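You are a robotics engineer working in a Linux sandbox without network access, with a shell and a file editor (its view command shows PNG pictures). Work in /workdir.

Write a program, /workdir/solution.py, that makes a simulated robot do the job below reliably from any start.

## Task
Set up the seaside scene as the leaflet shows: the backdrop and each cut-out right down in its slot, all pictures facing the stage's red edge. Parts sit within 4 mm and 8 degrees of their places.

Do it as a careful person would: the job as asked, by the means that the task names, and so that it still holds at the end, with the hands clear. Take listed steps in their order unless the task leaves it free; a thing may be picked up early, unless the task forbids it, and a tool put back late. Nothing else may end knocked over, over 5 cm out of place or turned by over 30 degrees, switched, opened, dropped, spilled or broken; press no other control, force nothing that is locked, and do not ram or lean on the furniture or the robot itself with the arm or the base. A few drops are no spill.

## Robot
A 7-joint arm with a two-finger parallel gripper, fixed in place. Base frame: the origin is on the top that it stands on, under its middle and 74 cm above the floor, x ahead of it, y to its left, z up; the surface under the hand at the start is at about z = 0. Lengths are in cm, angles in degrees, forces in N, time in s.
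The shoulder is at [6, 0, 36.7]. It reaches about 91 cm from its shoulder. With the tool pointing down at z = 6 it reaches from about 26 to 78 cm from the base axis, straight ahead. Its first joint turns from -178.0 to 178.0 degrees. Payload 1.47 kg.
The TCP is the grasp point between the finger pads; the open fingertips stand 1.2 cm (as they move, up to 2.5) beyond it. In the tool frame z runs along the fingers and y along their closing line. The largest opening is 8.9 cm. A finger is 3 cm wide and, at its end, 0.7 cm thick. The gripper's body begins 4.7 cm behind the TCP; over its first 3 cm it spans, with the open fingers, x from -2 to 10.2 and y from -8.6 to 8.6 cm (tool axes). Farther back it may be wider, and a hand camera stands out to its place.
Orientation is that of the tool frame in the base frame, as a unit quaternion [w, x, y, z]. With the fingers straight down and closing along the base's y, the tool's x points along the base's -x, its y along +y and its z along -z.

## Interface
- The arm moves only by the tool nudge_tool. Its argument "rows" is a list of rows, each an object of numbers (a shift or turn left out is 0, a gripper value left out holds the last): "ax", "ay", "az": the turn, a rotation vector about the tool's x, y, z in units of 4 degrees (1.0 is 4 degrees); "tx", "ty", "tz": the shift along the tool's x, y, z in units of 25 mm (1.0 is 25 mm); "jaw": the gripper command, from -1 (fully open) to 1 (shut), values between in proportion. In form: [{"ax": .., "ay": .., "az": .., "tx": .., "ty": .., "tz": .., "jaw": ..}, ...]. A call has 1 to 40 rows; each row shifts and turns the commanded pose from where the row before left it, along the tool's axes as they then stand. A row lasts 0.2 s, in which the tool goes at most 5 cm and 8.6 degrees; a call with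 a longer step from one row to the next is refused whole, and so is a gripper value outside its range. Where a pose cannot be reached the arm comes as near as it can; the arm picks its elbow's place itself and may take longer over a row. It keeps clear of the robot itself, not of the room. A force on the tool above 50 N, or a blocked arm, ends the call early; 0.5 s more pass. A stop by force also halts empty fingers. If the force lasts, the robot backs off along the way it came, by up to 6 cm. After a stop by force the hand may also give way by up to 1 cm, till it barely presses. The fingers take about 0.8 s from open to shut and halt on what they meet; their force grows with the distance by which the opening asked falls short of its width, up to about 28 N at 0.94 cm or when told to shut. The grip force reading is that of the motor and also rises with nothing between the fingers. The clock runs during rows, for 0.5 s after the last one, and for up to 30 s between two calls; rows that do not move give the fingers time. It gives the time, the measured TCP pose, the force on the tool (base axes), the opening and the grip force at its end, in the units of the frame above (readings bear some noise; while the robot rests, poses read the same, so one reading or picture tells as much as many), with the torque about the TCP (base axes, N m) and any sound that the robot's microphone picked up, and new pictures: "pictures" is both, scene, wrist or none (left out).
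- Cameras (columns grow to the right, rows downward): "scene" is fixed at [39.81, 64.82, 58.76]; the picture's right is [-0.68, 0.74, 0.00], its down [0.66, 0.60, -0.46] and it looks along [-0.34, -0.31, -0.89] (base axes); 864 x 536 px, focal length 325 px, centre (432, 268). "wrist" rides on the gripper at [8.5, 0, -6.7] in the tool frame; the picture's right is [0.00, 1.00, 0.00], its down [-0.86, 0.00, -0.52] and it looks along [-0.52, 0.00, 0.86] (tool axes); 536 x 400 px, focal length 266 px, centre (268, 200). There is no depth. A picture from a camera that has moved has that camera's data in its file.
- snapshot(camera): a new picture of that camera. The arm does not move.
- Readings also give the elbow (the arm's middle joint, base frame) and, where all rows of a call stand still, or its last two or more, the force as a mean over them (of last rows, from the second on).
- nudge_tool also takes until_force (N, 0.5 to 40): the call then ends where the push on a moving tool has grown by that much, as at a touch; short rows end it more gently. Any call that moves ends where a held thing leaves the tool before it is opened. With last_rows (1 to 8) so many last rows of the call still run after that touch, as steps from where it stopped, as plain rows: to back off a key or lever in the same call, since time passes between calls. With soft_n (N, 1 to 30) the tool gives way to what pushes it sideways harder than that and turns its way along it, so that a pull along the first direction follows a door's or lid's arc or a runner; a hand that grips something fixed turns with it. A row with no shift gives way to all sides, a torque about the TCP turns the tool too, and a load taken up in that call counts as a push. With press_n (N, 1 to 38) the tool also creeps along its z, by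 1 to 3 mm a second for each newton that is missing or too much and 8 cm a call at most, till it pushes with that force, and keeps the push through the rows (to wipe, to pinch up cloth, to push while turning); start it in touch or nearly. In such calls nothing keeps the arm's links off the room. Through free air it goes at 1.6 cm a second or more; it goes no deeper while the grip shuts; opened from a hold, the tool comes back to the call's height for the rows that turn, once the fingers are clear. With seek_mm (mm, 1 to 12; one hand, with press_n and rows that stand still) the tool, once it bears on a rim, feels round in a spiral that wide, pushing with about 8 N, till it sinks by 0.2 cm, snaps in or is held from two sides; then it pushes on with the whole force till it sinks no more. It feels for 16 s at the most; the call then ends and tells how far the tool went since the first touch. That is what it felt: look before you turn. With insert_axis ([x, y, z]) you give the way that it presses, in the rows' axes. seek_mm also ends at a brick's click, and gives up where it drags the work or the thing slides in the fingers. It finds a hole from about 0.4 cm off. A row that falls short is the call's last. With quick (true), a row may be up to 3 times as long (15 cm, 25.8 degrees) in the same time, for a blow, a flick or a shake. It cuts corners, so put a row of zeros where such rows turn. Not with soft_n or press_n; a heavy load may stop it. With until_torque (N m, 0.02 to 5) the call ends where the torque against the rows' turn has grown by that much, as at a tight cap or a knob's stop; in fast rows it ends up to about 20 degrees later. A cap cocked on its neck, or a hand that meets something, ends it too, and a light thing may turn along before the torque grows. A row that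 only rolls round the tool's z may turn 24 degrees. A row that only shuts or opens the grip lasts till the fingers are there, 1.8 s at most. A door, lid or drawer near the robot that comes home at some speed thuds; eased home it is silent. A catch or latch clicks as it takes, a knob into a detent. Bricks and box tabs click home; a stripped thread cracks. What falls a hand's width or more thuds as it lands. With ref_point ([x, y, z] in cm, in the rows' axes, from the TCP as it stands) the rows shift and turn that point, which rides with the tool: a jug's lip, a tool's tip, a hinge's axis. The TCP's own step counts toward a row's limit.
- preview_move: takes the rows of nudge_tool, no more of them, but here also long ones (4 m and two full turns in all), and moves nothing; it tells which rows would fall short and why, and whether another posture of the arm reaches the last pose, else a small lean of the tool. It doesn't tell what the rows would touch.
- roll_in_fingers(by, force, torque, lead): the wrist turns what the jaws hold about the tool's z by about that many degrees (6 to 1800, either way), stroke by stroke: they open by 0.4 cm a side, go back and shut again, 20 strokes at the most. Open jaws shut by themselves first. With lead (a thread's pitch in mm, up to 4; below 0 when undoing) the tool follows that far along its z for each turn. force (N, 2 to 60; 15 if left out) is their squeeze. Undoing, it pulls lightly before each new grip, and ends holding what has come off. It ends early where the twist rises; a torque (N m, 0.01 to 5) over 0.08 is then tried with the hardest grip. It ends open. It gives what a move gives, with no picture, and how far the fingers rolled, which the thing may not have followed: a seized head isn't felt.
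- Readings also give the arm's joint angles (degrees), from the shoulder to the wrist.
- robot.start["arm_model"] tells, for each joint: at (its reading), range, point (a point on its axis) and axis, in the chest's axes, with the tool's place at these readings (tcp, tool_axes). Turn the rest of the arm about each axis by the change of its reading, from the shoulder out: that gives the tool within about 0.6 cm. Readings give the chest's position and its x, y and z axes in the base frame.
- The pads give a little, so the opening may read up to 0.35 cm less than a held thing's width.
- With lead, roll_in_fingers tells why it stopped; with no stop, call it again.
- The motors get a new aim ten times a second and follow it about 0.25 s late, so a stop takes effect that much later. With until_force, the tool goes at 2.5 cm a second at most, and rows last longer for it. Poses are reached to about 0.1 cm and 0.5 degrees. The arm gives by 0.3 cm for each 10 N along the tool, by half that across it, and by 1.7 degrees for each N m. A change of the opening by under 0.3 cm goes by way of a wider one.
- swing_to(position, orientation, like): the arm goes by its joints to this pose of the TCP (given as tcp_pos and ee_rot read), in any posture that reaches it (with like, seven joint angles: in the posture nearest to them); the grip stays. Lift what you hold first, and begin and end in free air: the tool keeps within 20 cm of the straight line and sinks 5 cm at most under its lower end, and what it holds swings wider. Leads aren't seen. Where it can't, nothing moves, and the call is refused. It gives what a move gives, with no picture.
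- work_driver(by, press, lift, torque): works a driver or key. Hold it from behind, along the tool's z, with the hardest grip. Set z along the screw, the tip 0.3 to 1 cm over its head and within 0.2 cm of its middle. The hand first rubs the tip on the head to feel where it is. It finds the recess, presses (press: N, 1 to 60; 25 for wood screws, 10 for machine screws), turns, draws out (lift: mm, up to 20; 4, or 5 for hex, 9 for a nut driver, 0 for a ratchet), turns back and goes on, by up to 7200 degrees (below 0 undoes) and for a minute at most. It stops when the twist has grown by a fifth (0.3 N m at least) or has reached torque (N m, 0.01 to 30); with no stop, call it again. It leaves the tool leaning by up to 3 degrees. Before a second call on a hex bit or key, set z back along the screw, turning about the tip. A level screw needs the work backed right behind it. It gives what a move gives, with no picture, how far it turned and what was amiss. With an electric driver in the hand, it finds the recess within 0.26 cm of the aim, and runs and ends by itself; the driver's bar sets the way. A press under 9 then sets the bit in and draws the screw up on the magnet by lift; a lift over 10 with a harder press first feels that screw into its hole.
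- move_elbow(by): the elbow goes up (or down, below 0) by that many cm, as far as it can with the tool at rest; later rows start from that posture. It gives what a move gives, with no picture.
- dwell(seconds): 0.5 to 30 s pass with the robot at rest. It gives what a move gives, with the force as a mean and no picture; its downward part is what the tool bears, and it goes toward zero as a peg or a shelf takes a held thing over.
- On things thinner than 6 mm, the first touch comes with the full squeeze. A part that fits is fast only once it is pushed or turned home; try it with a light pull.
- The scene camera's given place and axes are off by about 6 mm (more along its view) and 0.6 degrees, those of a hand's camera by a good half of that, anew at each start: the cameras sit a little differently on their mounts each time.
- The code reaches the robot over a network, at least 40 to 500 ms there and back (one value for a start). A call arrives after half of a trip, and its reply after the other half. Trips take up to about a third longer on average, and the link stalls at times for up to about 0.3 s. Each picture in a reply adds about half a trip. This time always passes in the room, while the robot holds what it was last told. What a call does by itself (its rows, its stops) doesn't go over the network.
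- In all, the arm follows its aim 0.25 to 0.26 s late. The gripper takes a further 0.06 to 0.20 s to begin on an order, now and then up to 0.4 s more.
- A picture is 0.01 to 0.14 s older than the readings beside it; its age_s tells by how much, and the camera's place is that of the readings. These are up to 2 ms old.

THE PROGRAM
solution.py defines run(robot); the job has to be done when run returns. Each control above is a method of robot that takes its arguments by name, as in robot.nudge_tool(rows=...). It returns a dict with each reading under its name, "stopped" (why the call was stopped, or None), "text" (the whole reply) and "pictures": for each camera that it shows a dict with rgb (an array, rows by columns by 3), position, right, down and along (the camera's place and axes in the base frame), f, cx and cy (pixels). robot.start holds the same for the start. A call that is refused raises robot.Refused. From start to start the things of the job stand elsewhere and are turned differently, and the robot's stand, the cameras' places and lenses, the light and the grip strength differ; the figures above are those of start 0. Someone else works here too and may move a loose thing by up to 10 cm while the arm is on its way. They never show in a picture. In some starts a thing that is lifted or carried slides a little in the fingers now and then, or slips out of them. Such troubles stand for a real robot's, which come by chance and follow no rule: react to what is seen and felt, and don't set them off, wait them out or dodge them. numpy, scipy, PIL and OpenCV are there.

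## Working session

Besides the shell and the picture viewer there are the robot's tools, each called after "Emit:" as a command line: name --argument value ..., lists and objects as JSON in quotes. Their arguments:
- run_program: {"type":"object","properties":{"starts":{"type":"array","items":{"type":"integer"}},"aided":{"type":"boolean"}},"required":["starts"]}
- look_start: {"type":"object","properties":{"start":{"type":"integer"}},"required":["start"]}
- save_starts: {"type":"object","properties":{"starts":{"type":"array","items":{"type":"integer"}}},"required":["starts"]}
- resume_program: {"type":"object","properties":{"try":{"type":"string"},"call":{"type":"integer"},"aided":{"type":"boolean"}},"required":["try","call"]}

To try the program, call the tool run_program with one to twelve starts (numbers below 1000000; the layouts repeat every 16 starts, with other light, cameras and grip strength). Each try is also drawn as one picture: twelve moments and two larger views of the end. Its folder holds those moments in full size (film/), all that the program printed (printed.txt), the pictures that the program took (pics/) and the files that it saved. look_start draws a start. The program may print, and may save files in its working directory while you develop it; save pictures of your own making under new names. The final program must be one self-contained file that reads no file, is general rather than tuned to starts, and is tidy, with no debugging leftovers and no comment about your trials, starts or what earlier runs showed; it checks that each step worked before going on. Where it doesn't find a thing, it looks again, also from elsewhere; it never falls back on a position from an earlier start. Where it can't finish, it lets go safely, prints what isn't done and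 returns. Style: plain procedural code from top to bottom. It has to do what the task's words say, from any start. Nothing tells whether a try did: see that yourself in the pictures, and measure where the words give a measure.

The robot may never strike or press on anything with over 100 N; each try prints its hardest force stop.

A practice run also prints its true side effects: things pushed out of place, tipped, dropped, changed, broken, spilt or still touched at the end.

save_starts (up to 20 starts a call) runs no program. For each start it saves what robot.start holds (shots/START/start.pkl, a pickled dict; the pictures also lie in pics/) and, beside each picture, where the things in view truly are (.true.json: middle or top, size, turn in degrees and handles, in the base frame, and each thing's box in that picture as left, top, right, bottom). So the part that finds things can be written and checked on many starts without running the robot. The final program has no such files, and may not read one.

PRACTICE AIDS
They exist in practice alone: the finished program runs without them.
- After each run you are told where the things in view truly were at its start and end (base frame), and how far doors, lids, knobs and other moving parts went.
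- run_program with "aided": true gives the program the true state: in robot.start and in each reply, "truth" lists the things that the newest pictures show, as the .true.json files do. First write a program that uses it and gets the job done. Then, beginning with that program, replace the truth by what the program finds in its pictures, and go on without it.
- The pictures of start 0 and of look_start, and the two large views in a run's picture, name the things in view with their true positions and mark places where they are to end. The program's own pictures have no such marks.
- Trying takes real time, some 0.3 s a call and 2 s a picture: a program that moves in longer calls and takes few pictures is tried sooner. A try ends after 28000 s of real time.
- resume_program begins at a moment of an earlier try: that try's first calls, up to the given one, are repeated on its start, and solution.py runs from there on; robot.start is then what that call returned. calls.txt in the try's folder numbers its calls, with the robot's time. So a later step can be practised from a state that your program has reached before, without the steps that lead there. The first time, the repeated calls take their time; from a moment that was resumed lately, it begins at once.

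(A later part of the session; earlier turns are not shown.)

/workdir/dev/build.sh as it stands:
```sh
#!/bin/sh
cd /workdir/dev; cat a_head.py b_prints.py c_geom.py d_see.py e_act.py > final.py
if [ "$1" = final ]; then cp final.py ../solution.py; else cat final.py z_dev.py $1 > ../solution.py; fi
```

```bash
cd /workdir; sed -n 760,1294p solution.py | cut -c1-140 | head -c 29500
```

```text
    if after is not None:
        places = grid(np.arange(-30, 31), np.arange(-50, 51), [-1]).reshape(61, 101, 3)
        changed = colours_at(after.changed, pixels_of(job, after, job.stage, places))
        changed = cv2.GaussianBlur(changed, (0, 0), 1.5 * model.grain ** 2)
        places = apply(job.stage, places)
        changed = changed / (10 + norm(places - around, axis=2))
        for _ in range(3):
            spots.append((places[np.unravel_index(changed.argmax(), changed.shape)], 4 * model.grain))
            changed[norm(places - spots[-1][0], axis=2) < 5 * model.grain] = 0
        if norm(spots[1][0] - around) < spots[0][1] + 3:
            spots[:2] = spots[1::-1]
    steps = [(0, 14), (0, -14), (-14, 0), (12, 0), (-4, 30), (-4, -30), (-18, 18), (-18, -18)]
    return spots + [(around + job.stage[:3, :3] @ (*step, 0), 10) for step in steps]


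def any_poses(job, model, around, radius, count=200000):
    """Random poses in which a fallen part may rest near that point: on its tab, on edge, flat or aslant."""
    random = job.random
    kind = random.choice(4, (count, 1), p=(0.05, 0.25, 0.35, 0.35))
    slants = random.normal(0, 3, (count, 1)), random.choice([-90, 90], (count, 1)), random.uniform(-90, 90, (count, 1))
    slant = np.choose(kind, (0, *slants))
    spin, yaw = random.uniform(-180, 180, (2, count, 1))
    spin = np.where((kind == 0) | (kind == 3) & (random.random((count, 1)) < 0.4), 0, spin)
    yaw = heading(job.stage[:3, 0]) + np.where(random.random((count, 1)) < 0.7, yaw / 12, yaw)
    poses = pose(turn=yaw * [0, 0, 1]) @ pose(turn=slant * [0, 1, 0]) @ pose(turn=spin * [1, 0, 0])
    hull = cv2.convexHull(np.float32(model.rim[:, 1:]))[:, 0]
    lowest = (poses[:, 2, 1:3] @ hull.T).min(1) - abs(poses[:, 2, 0]) * THICK / 2
    poses[:, :2, 3] = around[:2] + random.uniform(-radius, radius, (count, 2)) - poses[:, :2, :3] @ model.middle
    poses[:, 2, 3] = job.stage[2, 3] + random.choice([0, 0, RACK, -TAB, BOARD, BOARD, TABLE], count) - lowest
    return np.concatenate([poses, slots(job, model.tab)])


def search(job, name, around, before):
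    """Searches for a part that is not where it was, in any pose; tells whether it was found."""
    model, front = MODELS[name], heading(job.stage[:3, 0])
    job.where.pop(name, None)
    after = before and survey(job)
    if after:
        add_depth(job, name, after)
        mark_changes(job, name, before, after)
    turns = [(0, 52), (-90, 72), (90, 68), (-45, 55), (45, 55), (180, 80)]
    directions = [(front + turn, elevation) for turn, elevation in turns]
    schedule = [(2, 2000, 10, 0.5), (1, 300, 20, 0.3), (1, 30, 60, 0.15), (0, 6, 150, 0.08), (0, 1, 200, 0.04)]
    for target, radius in likely_spots(job, model, after, around):
        views = look_round(job, name, target, directions, 3, 14 + 8 * model.grain + radius)
        if views:
            poses, all_views = any_poses(job, model, target, radius), views + ([after] if after else [])
            found, score = best_pose(job, model, poses, all_views, FREE, schedule, model.middle)
            if score > 0.6 * SURE:
                job.where[name] = found
                if locate(job, name, views):
                    return True
                del job.where[name]
    return False


def locate(job, name, views=()):
    """Looks closely at the part where it was last seen; tells whether it is there."""
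    views = face_views(job, name, job.where[name]) + list(views)
    found, score = measure(job, name, job.where[name], views)
    there = score > SURE and (len(views) > 3 or is_near(found, job.where[name], 2))
    if there:
        job.where[name] = found
    return there


def slots(job, least=0):
    """The poses, either way round, of a part that stands in a slot of the stage or of a rack; least is half its tab."""
    found = [job.stage @ pose((x, y, 0)) for x, y, half in SLOTS if half >= least]
    found += [rack for name, rack in job.racks.items() if MODELS[name].tab >= least]
    return np.array([slot @ pose(turn=(0, 0, turn)) for slot in found for turn in (0, 180)])


def slot_at(job, where):
    """The slot in which a part at that pose stands, more or less; None if there is none."""
    return next((slot for slot in slots(job) if is_near(slot, where, 1.3)), None)


def place_of(job, name):
    return job.stage @ pose((*LEAFLET[name], 0))


def is_seated(job, name):
    """Looks whether the part stands right down in its slot."""
    views = face_views(job, name, place_of(job, name))
    check_stage(job, views)
    place = place_of(job, name)
    found, score = best_pose(job, MODELS[name], place, views, FREE, FINE + FINE[1:], MODELS[name].middle)
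    _, seated_score = best_pose(job, MODELS[name], place, views, PLAY, FINE[1:])
    error = inv(place) @ found
    seated = score > SURE and (seated_score > 0.93 * score or norm(error[1:3, 3]) < 0.25 and norm(turn_of(error)) < 5)
    job.where[name] = place if seated else found
    return seated


def backdrop_lean(job):
    """How far the backdrop leans in its slot, as seen from above."""
    view, leans = survey(job), np.arange(-5, 5.1, 0.25)
    if view is None:
        return 0
    poses = place_of(job, "backdrop") @ pose(turn=leans[:, None] * [0, 1, 0])
    add_depth(job, "backdrop", view)
    return abs(leans[likeness(job, MODELS["backdrop"], poses, [view], 0).argmax()])


def check_scene(job):
    """Looks at the whole scene once more, and closely at any part that doesn't plainly show in its slot."""
    if "backdrop" in job.seated and backdrop_lean(job) > 2.9:
        job.seated.remove("backdrop")
    directions = [(heading(job.stage[:3, 0]) + turn, 50) for turn in (0, -30, 30, -55, 55)]
    views = look_round(job, None, apply(job.stage, (0, 0, 4)), directions, 2, 32)
    for name in sorted(job.seated):
        for view in views:
            add_depth(job, name, view)
        _, score = best_pose(job, MODELS[name], place_of(job, name), views, PLAY, FINE[1:])
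        if score < SURE and not is_seated(job, name):
            job.seated.remove(name)
# ---------------------------------------------------------------- planning a grip

@cache
def face_grips(name):
    """Grips with a pad on either face, from all round: the tool's pose in the part's frame, and what it holds."""
    model, grips = MODELS[name], []
    rolls = np.array([12, 24, 35, 45, 60, 75, 90, 105, 120, 150])
    for roll, yaw in product([0, *rolls, *-rolls, 180], (-90, 90)):
        facing = pose(turn=(roll, 0, 0)) @ pointing_down(yaw)
        across, _, ahead = apply(inv(facing), model.face).T
        rim = apply(inv(facing), model.rim)
        spots = np.linspace(rim[:, 0].min(), rim[:, 0].max(), 11)[1:-1]
        for spot, overlap in product(spots, np.arange(3.6, 1.3, -0.25)):
            aside = abs(rim[:, 0] - spot)
            tip = rim[aside < 1.5, 2].min() + overlap
            area = model.area * np.mean((abs(across - spot) < 1.5) & (ahead < tip))
            if area > 0.8 and rim[aside < 3, 2].min() > tip - 4.1:
                off_middle = abs(apply(facing, (spot, 0, tip - overlap / 2))[1]) / model.rim[:, 1].max()
                cost = 25 * (3.6 - overlap) + 20 * off_middle + 12 * max(0, 2 - area) + 1.4 * abs(roll)
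                grips.append(SimpleNamespace(cost=cost, tool=facing @ pose((spot, 0, tip - 2.4)), overlap=overlap,
                                             far=rim[:, 2].max() - tip + 2.4, kind=(roll, yaw)))
    return grips


def pinches(job, name, where):
    """Ways to take the part by its faces, the best first. The pads may meet it askew and tip it about its far end."""
    leans = np.array([10, 18, 25, 31, 37] if slot_at(job, where) is None else [4, 8])
    leans, options = np.concatenate([[0], leans, -leans]), []
    for grip in face_grips(name):
        tool, middle = where @ grip.tool, (0, 0, 2.4 - grip.overlap / 2)
        if tilt(tool) < 68 + leans.max():
            takes = turned(tool, middle, leans[:, None] * [1, 0, 0])
            for lean, take, slant in zip(leans, takes, tilt(takes)):
                if slant < 68 and (abs(where[2, 0]) < 0.3 or slant <= tilt(tool) + 0.1):
                    options.append(SimpleNamespace(
                        cost=grip.cost + 0.7 * slant + 1.5 * abs(lean) + 35 * bool(lean) + 0.2 * abs(wrist_turn(take)),
                        take=take, grip=grip, lean=lean, width=THICK, kind=(*grip.kind, lean),
                        gap=THICK + 1 + max(0, grip.overlap * np.sin(np.radians(abs(lean))) - 0.3)))
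    return sorted(options, key=lambda way: way.cost)


def tipping(way, where):
    """The tool's poses while a part that was met askew tips, till it lies along the pads."""
    if not way.lean:
        return []
    tool, far, middle = where @ way.grip.tool, (0, 0, way.grip.far), (0, 0, 2.4 - way.grip.overlap / 2)
    return [turned(turned(tool, far, (way.lean * share, 0, 0)), middle, (way.lean * (1 - share), 0, 0))
            for share in (0.33, 0.67, 1)]


def spans(name, where):
    """Ways to take a part that lies, with the fingertips or their corners on two opposite edges, the best first."""
    model, options = MODELS[name], []
    for angle, slant in product(range(0, 360, 10), (0, 20, -20, 35, -35)):
        facing = pose(turn=(0, 90 * np.sign(where[2, 0]), 0)) @ pointing_down(angle)
        along, across, _ = apply(inv(facing), model.rim).T
        half = 0.5 if slant else 1.2
        for spot in np.arange(along.min() + 0.6, along.max() - 0.6, 0.4):
            touched, swept = abs(along - spot) < half, abs(along - spot) < half + 0.5
            low, high = across[touched].min(), across[touched].max()
            one, other = along[touched & (across < low + 0.12)], along[touched & (across > high - 0.12)]
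            shared = min(one.max(), other.max()) - max(one.min(), other.min())
            if np.ptp(across[swept]) < high - low + 0.25 and high - low < 7.3 and shared > -0.1 * (high - low):
                corner = facing @ pose((spot - 0.4 * np.sign(slant), (low + high) / 2, THICK / 2 - 0.12), (0, slant, 0))
                grip = SimpleNamespace(tool=corner @ pose((1.5 * np.sign(slant), 0, -fingertip(high - low))))
                take = where @ grip.tool
                if tilt(take) < 68:
                    cost = abs(slant) - 15 * min(shared, 1.5) + 4 * abs(spot - along.mean())
                    options.append(SimpleNamespace(
                        cost=cost + 0.1 * abs(wrist_turn(take)), take=take, grip=grip, lean=0,
                        width=high - low, gap=high - low + 1.2, kind=(angle, slant)))
    return sorted(options, key=lambda way: way.cost)


def fits(way, tools, gap, fixed):
    """Whether the hand is clear at these poses; to span a part that lies, the fingertips may graze what it lies on."""
    return clearance(raised(np.array(tools), 0.4 * (way.width > THICK)), hand_solids(gap), fixed) > 0.25


def plan(job, name, where, options, goals):
    """The first of these ways of taking the part by which it can be brought to one of the goals, or None."""
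    model = MODELS[name]
    fixed, itself = obstacles(job, name), solids(where, model.boxes)
    slot_depths = [TAB] if model.tab > 2 else [TAB, 1.1, 0.85, 0.65]
    depths = [[0] if slot_at(job, goal) is None else slot_depths for goal in goals]
    endings, failed = {}, []

    def ways_to_put(way):
        for goal, choice in zip(goals, depths):
            puts = ((goal, depth, raised(goal, choice[0] - depth) @ way.grip.tool) for depth in choice)
            yield from islice((put for put in puts if is_handy(put[2]) and fits(way, put[2], way.width + 1, fixed)), 1)

    for way in options:
        if failed.count(way.kind) > 1 or len(failed) > 80 or endings.get(id(way.grip)) == []:
            continue
        tried = any(is_near(way.take, miss, 0.5) for miss in job.misses)
        if tried or not is_handy(way.take) or not fits(way, way.take, way.gap, fixed):
            continue
        if id(way.grip) not in endings:
            endings[id(way.grip)] = list(islice(ways_to_put(way), 3))
        hand = hand_solids(way.gap)
        way.held, way.tipping = inv(way.grip.tool), tipping(way, where)
        way.approach = way.take @ pose((0, 0, -5.5 if way.width == THICK else -3))
        if not endings[id(way.grip)] or clearance(way.take, (hand[0][4:], hand[1][4:]), itself) < 0.2:
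            continue
        if not fits(way, [*path(way.approach, way.take, 2), *way.tipping], way.gap, fixed):
            continue
        last = (way.tipping or [way.take])[-1]
        way.lifted = raised(last, max(3, job.stage[2, 3] + 2.5 - apply(last @ way.held, model.rim)[:, 2].min()))
        way.coming = route(job, job.aim, way.approach, hand, joined([fixed, itself]))
        taking = [way.take, last, way.lifted]
        if way.coming is not None and in_reach(job, way.coming + taking):
            for way.goal, way.depth, put in endings[id(way.grip)]:
                load = joined([hand_solids(way.width), solids(way.held, model.boxes)])
                way.carrying = route(job, way.lifted, raised(put, way.depth + 2.5), load, fixed, 0.8)
                leaving = [put, put @ pose((0, 0, -5)), raised(put @ pose((0, 0, -5)), 6)]
                if way.carrying is not None and in_reach(job, way.coming + taking + way.carrying + leaving):
                    return way
        failed.append(way.kind)
    return None


def spare_slots(job, name):
    """Free slots in which the part can stand for a while, either way round, the nearest first."""
    itself, others = solids(np.eye(4), MODELS[name].boxes[1:]), obstacles(job, name)
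    free = [slot for slot in slots(job, MODELS[name].tab)
            if clearance(raised(slot, 0.5), itself, others) > 0.2 and norm((slot - job.where[name])[:2, 3]) > 1]
    return sorted(free, key=lambda slot: norm((slot - job.where[name])[:3, 3]))


def stands(job, name):
    """Poses in which the part stands free on its tab or on an edge, in the roomiest places."""
    model, others = MODELS[name], obstacles(job, name)
    centre, rolls = model.face.mean(0), pose(turn=np.arange(-180, 180)[:, None] * [1, 0, 0])
    heights = -(rolls[:, 2, :3] @ (model.rim - centre).T).min(1)
    steady = np.flatnonzero(heights == np.min([np.roll(heights, shift) for shift in range(-9, 10)], axis=0))
    places = [*grid((-4.5, 0.5), (0, -7, 7), [0]), *grid((-0.5, -9), (-24, 24), [BOARD])]
    headroom = solids(np.eye(4), [(-1, -5, 6, 1, 5, 9)])
    places.sort(key=lambda place: -clearance(job.stage @ pose(place), headroom, others))
    return [job.stage @ pose(place + (0, 0, heights[i]), (0, 0, turn)) @ rolls[i] @ pose(-centre)
            for i in sorted(steady, key=lambda i: abs(i - 180)) for place in places[:2] for turn in (0, 180)]


def ledges(job, name):
    """Poses in which the part lies on the stage, the same side up as now, with its top end over the rim."""
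    model, where = MODELS[name], job.where[name]
    overhang, side = min(0.45 * model.height + 0.1, 3.2), np.sign(where[2, 0])
    lying = pose(turn=(0, -90 * side, 0)) @ pose((0, 0, overhang - model.height))
    rims = [(-10, y, 0) for y in (0, 4, -4, 8, -8, 11, -11)]
    rims += [(x, 15 * end, -90 * end) for end in (1, -1) for x in (-6, -2, 2)]
    return [job.stage @ pose((x, y, THICK / 2), (0, 0, turn + 90 - 90 * side)) @ lying for x, y, turn in rims]


def slides(job, name):
    """Poses to which a part that lies on the stage can be slid, to stand out over the rim; the nearest first."""
    model, where = MODELS[name], job.where[name]
    points, centre = (apply(inv(job.stage) @ where, values) for values in (model.rim, model.face.mean(0)))
    shifts = []
    for outward, rim in [((-1, 0, 0), 10), ((0, 1, 0), 15), ((0, -1, 0), 15)]:
        out = min(rim + 3.2 - (points @ outward).max(), rim - 0.8 - centre @ outward)
        shifts += [out * np.array(outward) + aside * np.cross(outward, (0, 0, 1)) for aside in (0, 4, -4, 8, -8)]
    shifts = [shift for shift in shifts if norm(shift) > 1 and (abs(centre + shift)[:2] < (9.5, 14.5)).all()]
    return [pose(job.stage[:3, :3] @ shift) @ where for shift in sorted(shifts, key=norm)]


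def onward(job, name, where):
    """A way from that pose into the part's own slot or a spare one, by a grip near enough its middle not to sag."""
    options = [way for way in pinches(job, name, where) if abs(way.grip.tool[1, 3]) < 7]
    direct = plan(job, name, where, options, [place_of(job, name)])
    return direct or plan(job, name, where, options, spare_slots(job, name))


def vacant(job, name, poses):
    itself, others = solids(np.eye(4), MODELS[name].boxes), obstacles(job, name)
    return [rest for rest in poses if clearance(raised(rest, 1.5), itself, others) > 0.4]


def detour(job, name, where, options, rests):
    """A way from that pose to one of these places of rest, from which a new grip leads on into a slot."""
    rests = vacant(job, name, rests)
    for _ in range(12):
        way = plan(job, name, where, options, rests)
        if way is None or onward(job, name, way.goal):
            return way
        rests = [rest for rest in rests if rest is not way.goal]
    return None


# ---------------------------------------------------------------- taking and putting

def holds(job, way):
    return abs(job.gap - way.width) < (0.25 if way.width == THICK else 0.7)


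def take(job, way):
    """Grips the part and draws it up; tells whether it is in the fingers."""
    if not follow(job, way.coming):
        return False
    set_gap(job, way.gap)
    move(job, way.approach)
    arrived = move(job, way.take @ pose((0, 0, -0.8)), 0.5, until_force=4)
    job.aim = job.tool
    if not (arrived and move(job, way.take, 0.4, until_force=4)):
        if norm((job.tool - way.take)[:3, 3]) > 0.5:
            job.misses.append(way.take)
            return False
        move(job, job.tool @ pose((0, 0, fingertip(way.gap) - fingertip(way.width) - 0.05)))
    held = inv(job.tool) @ way.take @ way.held
    way.held[[0, 2], 3] = held[[0, 2], 3]
    way.held[:3, :3] = (pose(turn=turn_of(held @ inv(way.held)) * [0, 1, 0]) @ way.held)[:3, :3]
    set_gap(job, 0)
    for tool in way.tipping:
        move(job, tool, 0.5)
    drawn = holds(job, way) and move(job, raised(job.aim, 2), 0.5, until_force=15)
    return drawn and follow(job, [way.lifted], 2) and holds(job, way)


def lower(job, way, part, step=0.3):
    """Lowers the held part to that pose, or till it touches something; gives the pose that it has then."""
    move(job, part @ inv(way.held), step, until_force=5)
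    return job.tool @ way.held


def beside(job, slot):
    """The pose of a part that stands on the bare top just in front of the slot."""
    return slot @ pose((-1.2 if slot[2, 3] > job.stage[2, 3] - 0.1 else -0.75, 0, TAB))


def feel_tab(job, model, way, slot):
    """Touches the bare top with the tab, a long one with each corner, to learn how the part has slid in the grip."""
    heights = []
    for side in (-1, 1) if model.tab > 2 else (0,):
        part = raised(turned(beside(job, slot), (0, 0, -TAB), (-7 * side, 0, 0)), 2.5 + 2.4 * abs(side))
        if not (move(job, part @ inv(way.held), 2) and holds(job, way)):
            return
        touched = lower(job, way, raised(part, -3.5 - 1.2 * abs(side)))
        heights.append(apply(inv(slot) @ touched, (0, side * (model.tab - 0.2), -TAB))[2])
        move(job, raised(job.tool, 1.5), 1)
    angle = np.clip(np.degrees((heights[0] - heights[-1]) / (1.8 * model.tab)), -12, 12)
    if holds(job, way):
        way.held = turned(way.held @ pose((0, 0, -np.mean(heights))), apply(inv(way.held), (0, 0, 1)), (angle, 0, 0))


def wiggle(job):
    """Bears down lightly and circles, so that a tab that rests on the bevel of the mouth slides in."""
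    angles = np.linspace(0, 4 * np.pi, 17)
    offsets = np.column_stack([0.13 * np.cos(angles), 0.2 * np.sin(angles), np.linspace(-0.1, -0.28, len(angles))])
    poses = [job.tool, *(pose(offsets) @ job.tool), raised(job.tool, -0.28)]
    note(job, job.robot.nudge_tool(rows=rows_along(poses)))
    job.aim = poses[-1]


def push_in(job, way, slot):
    """One try to bring the tab down into the slot; gives how deep it went."""
    def depth():
        return TAB - (inv(slot) @ job.tool @ way.held)[2, 3]

    move(job, raised(slot, TAB + 2.2) @ inv(way.held), 2)
    lower(job, way, raised(slot, TAB + 0.35), 0.5)
    if not job.reply["stopped"]:
        for _ in range(3):
            job.aim = job.tool
            if norm((inv(slot) @ job.tool @ way.held)[:2, 3]) > 0.06:
                move(job, raised(slot, TAB + 0.35) @ inv(way.held))
        job.aim = job.tool
        lower(job, way, raised(slot, TAB - way.depth), 0.4)
    if -0.15 < depth() < min(way.depth - 0.15, 1.0) and holds(job, way):
        wiggle(job)
        lower(job, way, raised(job.aim @ way.held, min(0, depth() - way.depth)))
    return depth()


def sight_slot(job, way, spot):
    """Holds the part over that spot of the stage and looks where the stage is, from higher up if it has moved far."""
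    for height in (2.5, 16, 16):
        slot = job.stage @ spot
        move(job, raised(slot, TAB + height) @ inv(way.held), 2, rest=1, pictures="wrist")
        if follow_stage(job, newest_view(job)) and norm((job.stage @ spot - slot)[:3, 3]) < 1:
            break
    return job.stage @ spot


def insert(job, name, way, upright):
    """Brings the tab into the slot, trying round about if it bears on the rim; else holds it over the bare top."""
    model, on_stage = MODELS[name], way.goal[2, 3] > job.stage[2, 3] - 0.1
    spot, slot = inv(job.stage) @ way.goal, way.goal
    if not upright:
        feel_tab(job, model, way, slot)
    for attempt, offset in enumerate([(0, 0), (0, 0), (0, 0.35), (0, -0.35), (0, 0.7), (0, -0.7), (0.3, 0), (-0.3, 0)]):
        if on_stage and holds(job, way):
            slot = sight_slot(job, way, spot)
        if not holds(job, way):
            return False
        depth = push_in(job, way, slot @ pose((*offset, 0)))
        if not holds(job, way):
            return False
        if depth > min(way.depth - 0.15, 1.0):
            job.where[name] = slot
            return True
        move(job, raised(job.tool, max(depth, 0) + 2), 1)
        if attempt == 0 or abs(depth - 0.1) > 0.3:
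            feel_tab(job, model, way, slot)
    move(job, raised(beside(job, slot), 1.5) @ inv(way.held), 2)
    return False


def let_go(job, width):
    """Eases the fingers so that the part settles between them, opens them and draws the hand back."""
    set_gap(job, width + 0.35)
    note(job, job.robot.dwell(seconds=0.5))
    set_gap(job, width + 1)
    move(job, job.aim @ pose((0, 0, -5)), 1.5, until_force=10)
    move(job, raised(job.aim, 3), 2)
    set_gap(job, OPEN)


def carry_out(job, name, way):
    """Takes the part and puts it where the plan says; gives the point where it left the fingers."""
    upright = job.where[name][2, 2] > 0.99
    taken = take(job, way)
    done = taken and follow(job, way.carrying, 2.5) and way.depth and insert(job, name, way, upright)
    if not done and holds(job, way):
        job.where[name] = lower(job, way, raised(job.aim @ way.held, -12))
    point = apply(job.tool @ way.held, MODELS[name].middle)
    let_go(job, max(way.width, job.gap) if taken else way.gap - 1)
    return point


def shove(job, name, goal):
    """Slides a part that lies on the stage to the goal, a fingertip behind either half; tells whether it could."""
    model, where, shift = MODELS[name], job.where[name], (goal - job.where[name])[:3, 3]
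    itself, fixed = solids(np.eye(4), model.boxes), obstacles(job, name)
    at_rest = min(0, clearance(raised(where, 0.8), itself, fixed))
    if clearance(raised(path(where, goal, 1), 0.8), itself, fixed) < at_rest - 0.1:
        return False
    track = pose((*apply(where, model.face.mean(0))[:2], job.stage[2, 3] + 0.25), (0, 0, heading(shift)))
    along, across, _ = apply(inv(track) @ where, model.rim).T
    gap = min(np.ptp(across) / 4, 8)
    hand, rear = hand_solids(gap), along[abs(abs(across) - gap / 2 - 0.4) < 0.7].min()
    for slant, yaw in product((0, 15, 30, 45), (0, 180)):
        start = track @ pose((rear - 0.5, 0, 0), (0, slant, 0)) @ pose((-1.5, 0, fingertip(gap))) @ pointing_down(yaw)
        end = pose(shift + 0.5 * track[:3, 0]) @ start
        if clearance([raised(start, 3), *path(start, end, 1.5)], hand, fixed) > 0.1:
            coming = route(job, job.aim, raised(start, 3), hand, joined([fixed, solids(where, model.boxes)]))
            if coming is not None and in_reach(job, coming + [start, end]) and follow(job, coming):
                set_gap(job, gap)
                if move(job, start, 0.5, until_force=4):
                    job.aim = job.tool
                    move(job, start)
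                    move(job, end, 2, until_force=8)
                    job.where[name] = pose((job.tool - end)[:3, 3]) @ goal
                move(job, pose(-0.3 * track[:3, 0] + (0, 0, 5)) @ job.aim, 2)
                set_gap(job, OPEN)
                return True
    return False


def bring(job, name):
    """Takes the part a step on: into a slot, onto a free edge, or, if it lies, out over the stage's rim.

    Gives the point where it was left, or None if there is no way to move it.
    """
    def by_standing(start):
        return detour(job, name, start, pinches(job, name, start), stands(job, name))

    where = job.where[name]
    way = onward(job, name, where)
    if not way and abs(where[2, 0]) > 0.3:
        way = detour(job, name, where, spans(name, where), ledges(job, name))
    goals = vacant(job, name, slides(job, name)) if not way and abs(where[2, 0]) > 0.9 else []
    if not any(onward(job, name, goal) and shove(job, name, goal) for goal in goals):
        way = way or by_standing(where)
        if way:
            return carry_out(job, name, way)
        if not any(by_standing(goal) and shove(job, name, goal) for goal in goals):
            return None
    return apply(job.where[name], MODELS[name].middle)


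def set_up(job, name):
    """Finds the part, brings it to its slot and checks it there, anew if it slips; tells whether it is seated."""
    before, around = None, job.where.get(name, job.stage)[:3, 3]
    for _ in range(10):
        if not (name in job.where and locate(job, name) or search(job, name, around, before)):
            return False
        view = survey(job)
        before, around = before or view, bring(job, name)
        if around is None:
            return False
        if norm((job.where[name] - place_of(job, name))[:3, 3]) < 0.5 and is_seated(job, name):
            job.seated.add(name)
            return True
    return False


def run(robot):
    job = SimpleNamespace(robot=robot, random=np.random.default_rng(0), mount=np.eye(4), tint=np.ones(3, np.float32),
                          where={}, racks={}, seated=set(), misses=[])
    job.stage = job.site = pose((99, 0, -TABLE))
    note(job, robot.start)
    job.aim = job.tool
    job.camera = inv(job.tool) @ newest_view(job).camera
    move(job, raised(job.tool, max(0, 36 - job.tool[2, 3])))
    set_gap(job, OPEN)
    if not find_stage(job):
        print("Not done: the stage was not found, so nothing was set up.")
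        return
    find_racks(job)
    missing = list(LEAFLET)
    for _ in range(2):
        for name in missing:
            set_up(job, name)
        check_scene(job)
        missing = [name for name in LEAFLET if name not in job.seated]
        if not missing:
            print("The scene is set up.")
            return
    print("Not done; not in their slots: " + ", ".join(missing))
```

```bash
cd /workdir; head -c 200 dev/e_act.py; tail -c 200 dev/d_see.py | cat -A | tail -3; printf '\n\n' >> dev/d_see.py; sh dev/build.sh final; grep -n -B3 -A2 '^# ------' solution.py | cut -c1-100 | head -70; python3 -c "import ast;ast.parse(open('solution.py').read())"; cp solution.py dev/final_032.py
```

```text
# ---------------------------------------------------------------- planning a grip

@cache
def face_grips(name):
    """Grips with a pad on either face, from all round: the tool's pose in the part's f        _, score = best_pose(job, MODELS[name], place_of(job, name), views, PLAY, FINE[1:])$
        if score < SURE and not is_seated(job, name):$
            job.seated.remove(name)$
81-}
82-
83-
84:# ---------------------------------------------------------------- poses and shapes
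85-
86-def pose(shift=(0, 0, 0), turn=(0, 0, 0)):
--
204-STAGE_PRINT = pose((-10, 0, -THICK / 2), (0, 90, 0))        # where that print lies in the stage
205-
206-
207:# ---------------------------------------------------------------- clearance
208-
209-def fingertip(gap):
--
309-    return None
310-
311-
312:# ---------------------------------------------------------------- moving
313-
314-def note(job, reply):
--
380-    return not job.reply["stopped"]
381-
382-
383:# ---------------------------------------------------------------- looking
384-
385-def newest_view(job):
--
549-    return poses[scores.max(1).argmax()], scores.max()
550-
551-
552:# ---------------------------------------------------------------- finding the stage
553-
554-def stage_edges():
--
673-    return False
674-
675-
676:# ---------------------------------------------------------------- finding the parts
677-
678-def find_racks(job):
--
876-            job.seated.remove(name)
877-
878-
879:# ---------------------------------------------------------------- planning a grip
880-
881-@cache
--
1064-    return None
1065-
1066-
1067:# ---------------------------------------------------------------- taking and putting
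1068-
1069-def holds(job, way):
```

Emit:
run_program --starts '[48,49,50,51,52,53]'

```text
start 48: the program ran to its end; ended at 569 s after 442 calls; force stops 0; side effects: none; picture: runs/032_start48/film.png
truly, at the start (base frame, cm): seaside backdrop middle [39.0, 61.0, 8.5], turned -90.0 degrees; lighthouse cut-out middle [29.5, 14.0, 6.8], turned -90.0 degrees; balloon cut-out middle [27.5, 64.5, 6.7], turned -90.0 degrees; pine tree cut-out middle [27.5, 72.0, 6.4], turned -90.0 degrees; sailing boat cut-out middle [29.5, 21.6, 5.5], turned -90.0 degrees; beach hut cut-out middle [19.5, 21.5, 5.0], turned -90.0 degrees; camper van cut-out middle [18.5, 64.5, 4.1], turned -90.0 degrees; sandcastle cut-out middle [19.5, 14.0, 4.2], turned -90.0 degrees; parasol cut-out middle [18.5, 72.0, 4.7], turned -90.0 degrees; slotted stage middle [24.0, 43.0, 2.2], turned -90.0 degrees; cut-out board middle [27.5, 43.0, 2.1], turned -90.0 degrees
truly, at the end (base frame, cm): seaside backdrop middle [32.0, 43.1, 9.1], turned -90.0 degrees; lighthouse cut-out middle [27.0, 53.5, 7.4], turned -90.0 degrees; balloon cut-out middle [27.0, 39.5, 7.3], turned -90.0 degrees; pine tree cut-out middle [27.0, 32.5, 7.0], turned -90.0 degrees; sailing boat cut-out middle [21.9, 46.6, 6.1], turned -90.0 degrees; beach hut cut-out middle [22.0, 32.5, 5.6], turned -90.0 degrees; camper van cut-out middle [17.0, 53.6, 4.7], turned -90.0 degrees; sandcastle cut-out middle [17.0, 46.6, 4.8], turned -90.0 degrees; parasol cut-out middle [17.0, 39.5, 5.3], turned -90.0 degrees; slotted stage middle [24.0, 43.0, 2.2], turned -90.0 degrees; cut-out board middle [27.5, 43.0, 2.1], turned -90.0 degrees
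The scene is set up.

start 49: the program ran to its end; ended at 517 s after 425 calls; force stops 0; side effects: none; picture: runs/032_start49/film.png
truly, at the start (base frame, cm): seaside backdrop middle [39.0, 61.0, 8.5], turned -90.0 degrees; lighthouse cut-out middle [29.5, 14.0, 6.8], turned -90.0 degrees; balloon cut-out middle [27.5, 64.5, 6.7], turned -90.0 degrees; pine tree cut-out middle [27.5, 72.0, 6.4], turned -90.0 degrees; sailing boat cut-out middle [29.5, 21.6, 5.5], turned -90.0 degrees; beach hut cut-out middle [19.5, 21.5, 5.0], turned -90.0 degrees; camper van cut-out middle [18.5, 64.5, 4.1], turned -90.0 degrees; sandcastle cut-out middle [19.5, 14.0, 4.2], turned -90.0 degrees; parasol cut-out middle [18.5, 72.0, 4.7], turned -90.0 degrees; slotted stage middle [24.0, 43.0, 2.2], turned -90.0 degrees; cut-out board middle [27.5, 43.0, 2.1], turned -90.0 degrees; seaside scene leaflet middle [53.5, 8.5, 13.3], turned -90.0 degrees
truly, at the end (base frame, cm): seaside backdrop middle [32.0, 43.0, 9.1], turned -90.0 degrees; lighthouse cut-out middle [27.0, 53.5, 7.4], turned -90.0 degrees; balloon cut-out middle [27.0, 39.5, 7.3], turned -90.0 degrees; pine tree cut-out middle [27.0, 32.5, 7.0], turned -90.0 degrees; sailing boat cut-out middle [22.0, 46.6, 6.1], turned -90.0 degrees; beach hut cut-out middle [22.0, 32.5, 5.6], turned -90.0 degrees; camper van cut-out middle [17.0, 53.6, 4.7], turned -90.0 degrees; sandcastle cut-out middle [17.0, 46.5, 4.8], turned -90.0 degrees; parasol cut-out middle [17.0, 39.5, 5.3], turned -90.0 degrees; slotted stage middle [24.0, 43.0, 2.2], turned -90.0 degrees; cut-out board middle [27.5, 43.0, 2.1], turned -90.0 degrees
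The scene is set up.

start 50: the program ran to its end; ended at 632 s after 491 calls; force stops 0; side effects: none; picture: runs/032_start50/film.png
truly, at the start (base frame, cm): seaside backdrop middle [39.0, 61.0, 8.5], turned -90.0 degrees; lighthouse cut-out middle [29.5, 14.0, 6.8], turned -90.0 degrees; balloon cut-out middle [27.5, 64.5, 6.7], turned -90.0 degrees; pine tree cut-out middle [27.5, 72.0, 6.4], turned -90.0 degrees; sailing boat cut-out middle [29.5, 21.6, 5.5], turned -90.0 degrees; beach hut cut-out middle [19.5, 21.5, 5.0], turned -90.0 degrees; camper van cut-out middle [18.5, 64.5, 4.1], turned -90.0 degrees; sandcastle cut-out middle [19.5, 14.0, 4.2], turned -90.0 degrees; parasol cut-out middle [18.5, 72.0, 4.7], turned -90.0 degrees; slotted stage middle [24.0, 43.0, 2.2], turned -90.0 degrees; cut-out board middle [27.5, 43.0, 2.1], turned -90.0 degrees; seaside scene leaflet middle [54.7, 7.2, 13.3], turned -91.0 degrees
truly, at the end (base frame, cm): seaside backdrop middle [32.0, 43.0, 9.1], turned -90.0 degrees; lighthouse cut-out middle [27.0, 53.5, 7.4], turned -90.0 degrees; balloon cut-out middle [27.0, 39.5, 7.3], turned -90.0 degrees; pine tree cut-out middle [27.0, 32.6, 7.0], turned -91.0 degrees; sailing boat cut-out middle [22.0, 46.6, 6.1], turned -90.0 degrees; beach hut cut-out middle [22.0, 32.5, 5.6], turned -90.0 degrees; camper van cut-out middle [17.0, 53.6, 4.7], turned -90.0 degrees; sandcastle cut-out middle [17.0, 46.5, 4.8], turned -90.0 degrees; parasol cut-out middle [17.0, 39.5, 5.3], turned -90.0 degrees; slotted stage middle [24.0, 43.0, 2.2], turned -90.0 degrees; cut-out board middle [27.5, 43.0, 2.1], turned -90.0 degrees
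The scene is set up.

start 51: the program ran to its end; ended at 580 s after 503 calls; force stops 0; side effects: none; picture: runs/032_start51/film.png
truly, at the start (base frame, cm): seaside backdrop middle [39.0, 46.0, 8.5], turned -90.0 degrees; lighthouse cut-out middle [29.5, -1.0, 6.8], turned -90.0 degrees; balloon cut-out middle [27.5, 49.5, 6.7], turned -90.0 degrees; pine tree cut-out middle [27.5, 57.0, 6.4], turned -90.0 degrees; sailing boat cut-out middle [29.5, 6.6, 5.5], turned -90.0 degrees; beach hut cut-out middle [19.5, 6.5, 5.0], turned -90.0 degrees; camper van cut-out middle [18.5, 49.5, 4.1], turned -90.0 degrees; sandcastle cut-out middle [19.5, -1.0, 4.2], turned -90.0 degrees; parasol cut-out middle [18.5, 57.0, 4.7], turned -90.0 degrees; slotted stage middle [24.0, 28.0, 2.2], turned -90.0 degrees; cut-out board middle [27.5, 28.0, 2.1], turned -90.0 degrees
truly, at the end (base frame, cm): seaside backdrop middle [32.0, 28.0, 9.1], turned -90.0 degrees; lighthouse cut-out middle [27.0, 38.5, 7.4], turned -90.0 degrees; balloon cut-out middle [27.1, 24.5, 7.3], turned -90.0 degrees; pine tree cut-out middle [27.0, 17.5, 7.0], turned -90.0 degrees; sailing boat cut-out middle [22.0, 31.5, 6.1], turned -90.0 degrees; beach hut cut-out middle [22.1, 17.4, 5.6], turned -90.0 degrees; camper van cut-out middle [17.0, 38.5, 4.7], turned -90.0 degrees; sandcastle cut-out middle [17.0, 31.5, 4.8], turned -90.0 degrees; parasol cut-out middle [17.1, 24.4, 5.3], turned -90.0 degrees; slotted stage middle [24.0, 28.0, 2.2], turned -90.0 degrees; cut-out board middle [27.5, 28.0, 2.1], turned -90.0 degrees
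The scene is set up.

start 52: the program ran to its end; ended at 594 s after 450 calls; force stops 0; side effects: none; picture: runs/032_start52/film.png
truly, at the start (base frame, cm): seaside backdrop middle [39.0, 61.0, 8.5], turned -90.0 degrees; lighthouse cut-out middle [29.5, 14.0, 6.8], turned -90.0 degrees; balloon cut-out middle [27.5, 64.5, 6.7], turned -90.0 degrees; pine tree cut-out middle [27.5, 72.0, 6.4], turned -90.0 degrees; sailing boat cut-out middle [29.5, 21.6, 5.5], turned -90.0 degrees; beach hut cut-out middle [19.5, 21.5, 5.0], turned -90.0 degrees; camper van cut-out middle [18.5, 64.5, 4.1], turned -90.0 degrees; sandcastle cut-out middle [19.5, 14.0, 4.2], turned -90.0 degrees; parasol cut-out middle [18.5, 72.0, 4.7], turned -90.0 degrees; slotted stage middle [24.0, 43.0, 2.2], turned -90.0 degrees; cut-out board middle [27.5, 43.0, 2.1], turned -90.0 degrees
truly, at the end (base frame, cm): seaside backdrop middle [32.0, 43.0, 9.1], turned -90.0 degrees; lighthouse cut-out middle [27.0, 53.6, 7.4], turned -90.0 degrees; balloon cut-out middle [27.0, 39.6, 7.3], turned -90.0 degrees; pine tree cut-out middle [27.0, 32.6, 7.0], turned -90.0 degrees; sailing boat cut-out middle [22.0, 46.7, 6.1], turned -90.0 degrees; beach hut cut-out middle [22.0, 32.6, 5.6], turned -90.0 degrees; camper van cut-out middle [17.0, 53.6, 4.7], turned -90.0 degrees; sandcastle cut-out middle [17.0, 46.6, 4.8], turned -90.0 degrees; parasol cut-out middle [17.0, 39.5, 5.3], turned -90.0 degrees; slotted stage middle [24.0, 43.1, 2.2], turned -90.0 degrees; cut-out board middle [27.5, 43.0, 2.1], turned -90.0 degrees
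The scene is set up.

start 53: the program ran to its end; ended at 574 s after 426 calls; force stops 0; side effects: none; picture: runs/032_start53/film.png
truly, at the start (base frame, cm): seaside backdrop middle [44.0, 56.0, 8.5], turned -90.0 degrees; lighthouse cut-out middle [34.5, 9.0, 6.8], turned -90.0 degrees; balloon cut-out middle [32.5, 59.5, 6.7], turned -90.0 degrees; pine tree cut-out middle [32.5, 67.0, 6.4], turned -90.0 degrees; sailing boat cut-out middle [34.5, 16.6, 5.5], turned -90.0 degrees; beach hut cut-out middle [24.5, 16.5, 5.0], turned -90.0 degrees; camper van cut-out middle [23.5, 59.5, 4.1], turned -90.0 degrees; sandcastle cut-out middle [24.5, 9.0, 4.2], turned -90.0 degrees; parasol cut-out middle [23.5, 67.0, 4.7], turned -90.0 degrees; slotted stage middle [29.0, 38.0, 2.2], turned -90.0 degrees; cut-out board middle [32.5, 38.0, 2.1], turned -90.0 degrees
truly, at the end (base frame, cm): seaside backdrop middle [37.0, 38.1, 9.1], turned -90.0 degrees; lighthouse cut-out middle [32.0, 48.5, 7.4], turned -90.0 degrees; balloon cut-out middle [32.0, 34.5, 7.3], turned -90.0 degrees; pine tree cut-out middle [32.0, 27.5, 7.0], turned -90.0 degrees; sailing boat cut-out middle [27.0, 41.6, 6.1], turned -90.0 degrees; beach hut cut-out middle [27.0, 27.5, 5.6], turned -90.0 degrees; camper van cut-out middle [22.0, 48.5, 4.7], turned -90.0 degrees; sandcastle cut-out middle [22.0, 41.6, 4.8], turned -90.0 degrees; parasol cut-out middle [22.0, 34.6, 5.3], turned -90.0 degrees; slotted stage middle [29.0, 38.0, 2.2], turned -90.0 degrees; cut-out board middle [32.5, 38.0, 2.1], turned -90.0 degrees
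The scene is set up.
```

View /workdir/runs/032_start50/film.png

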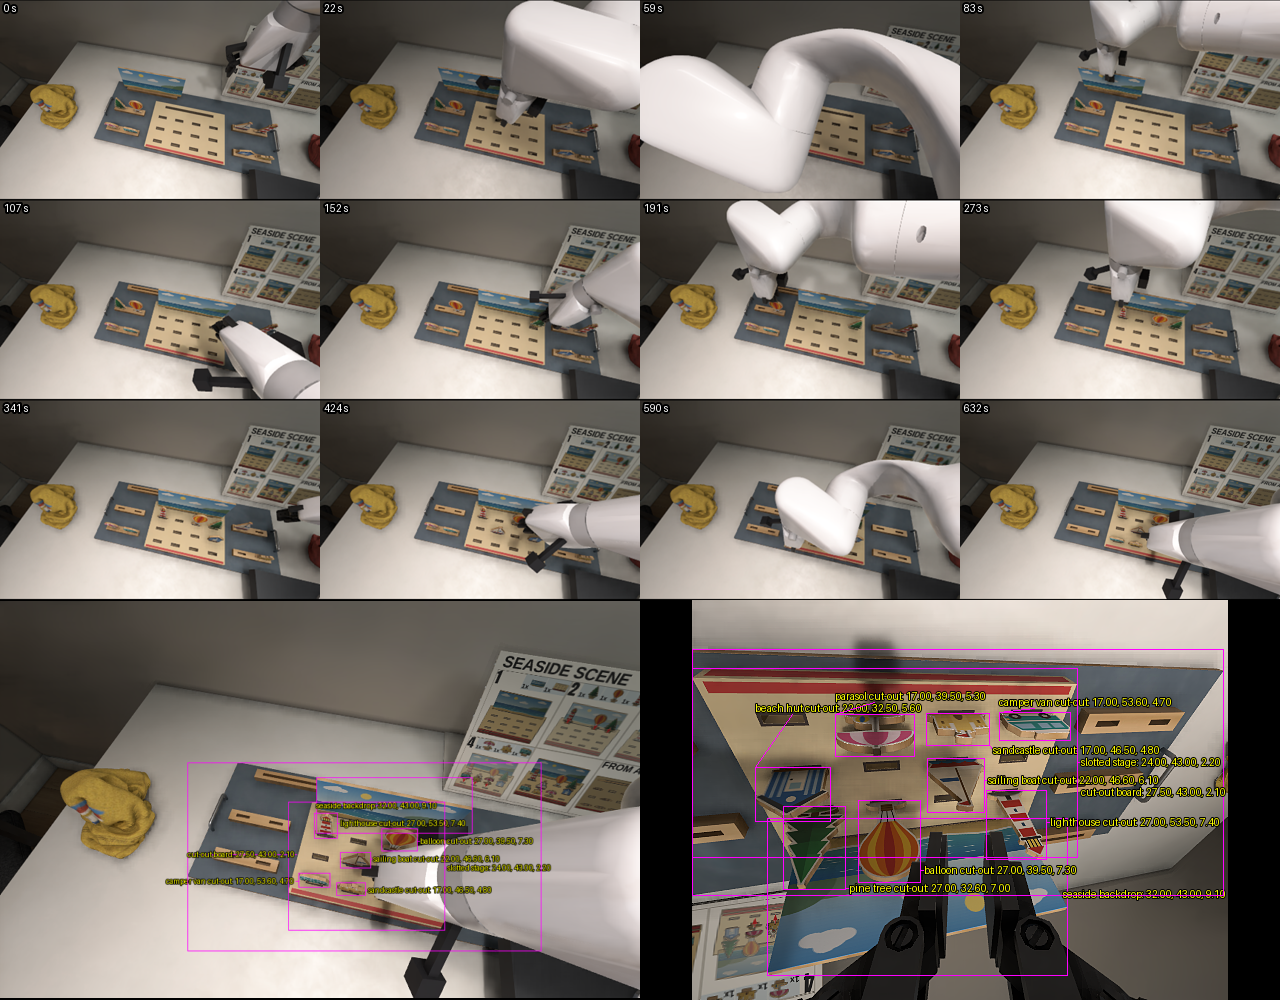

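```bash
cd /workdir; ls runs/032_start50 runs/032_start50/film; head -5 runs/032_start50/calls.txt | cut -c1-250; for s in 48 49 50 51 52 53; do echo $s $(wc -l < runs/032_start$s/calls.txt) $(grep -c dwell runs/032_start$s/calls.txt) $(grep -c swing_to runs/032_start$s/calls.txt); done
```

```text
runs/032_start50:
calls.txt
film
film.png
pics
printed.txt
solution.py

runs/032_start50/film:
00_0s.png
01_22s.png
02_59s.png
03_83s.png
04_107s.png
05_152s.png
06_191s.png
07_273s.png
08_341s.png
09_424s.png
10_590s.png
11_632s.png
1 1.0 s nudge_tool
2 2.7 s nudge_tool
3 2.8 s preview_move
4 3.7 s nudge_tool
5 5.1 s nudge_tool
48 442 9 10
49 425 9 10
50 491 10 11
51 503 9 10
52 450 9 10
53 426 9 10
```

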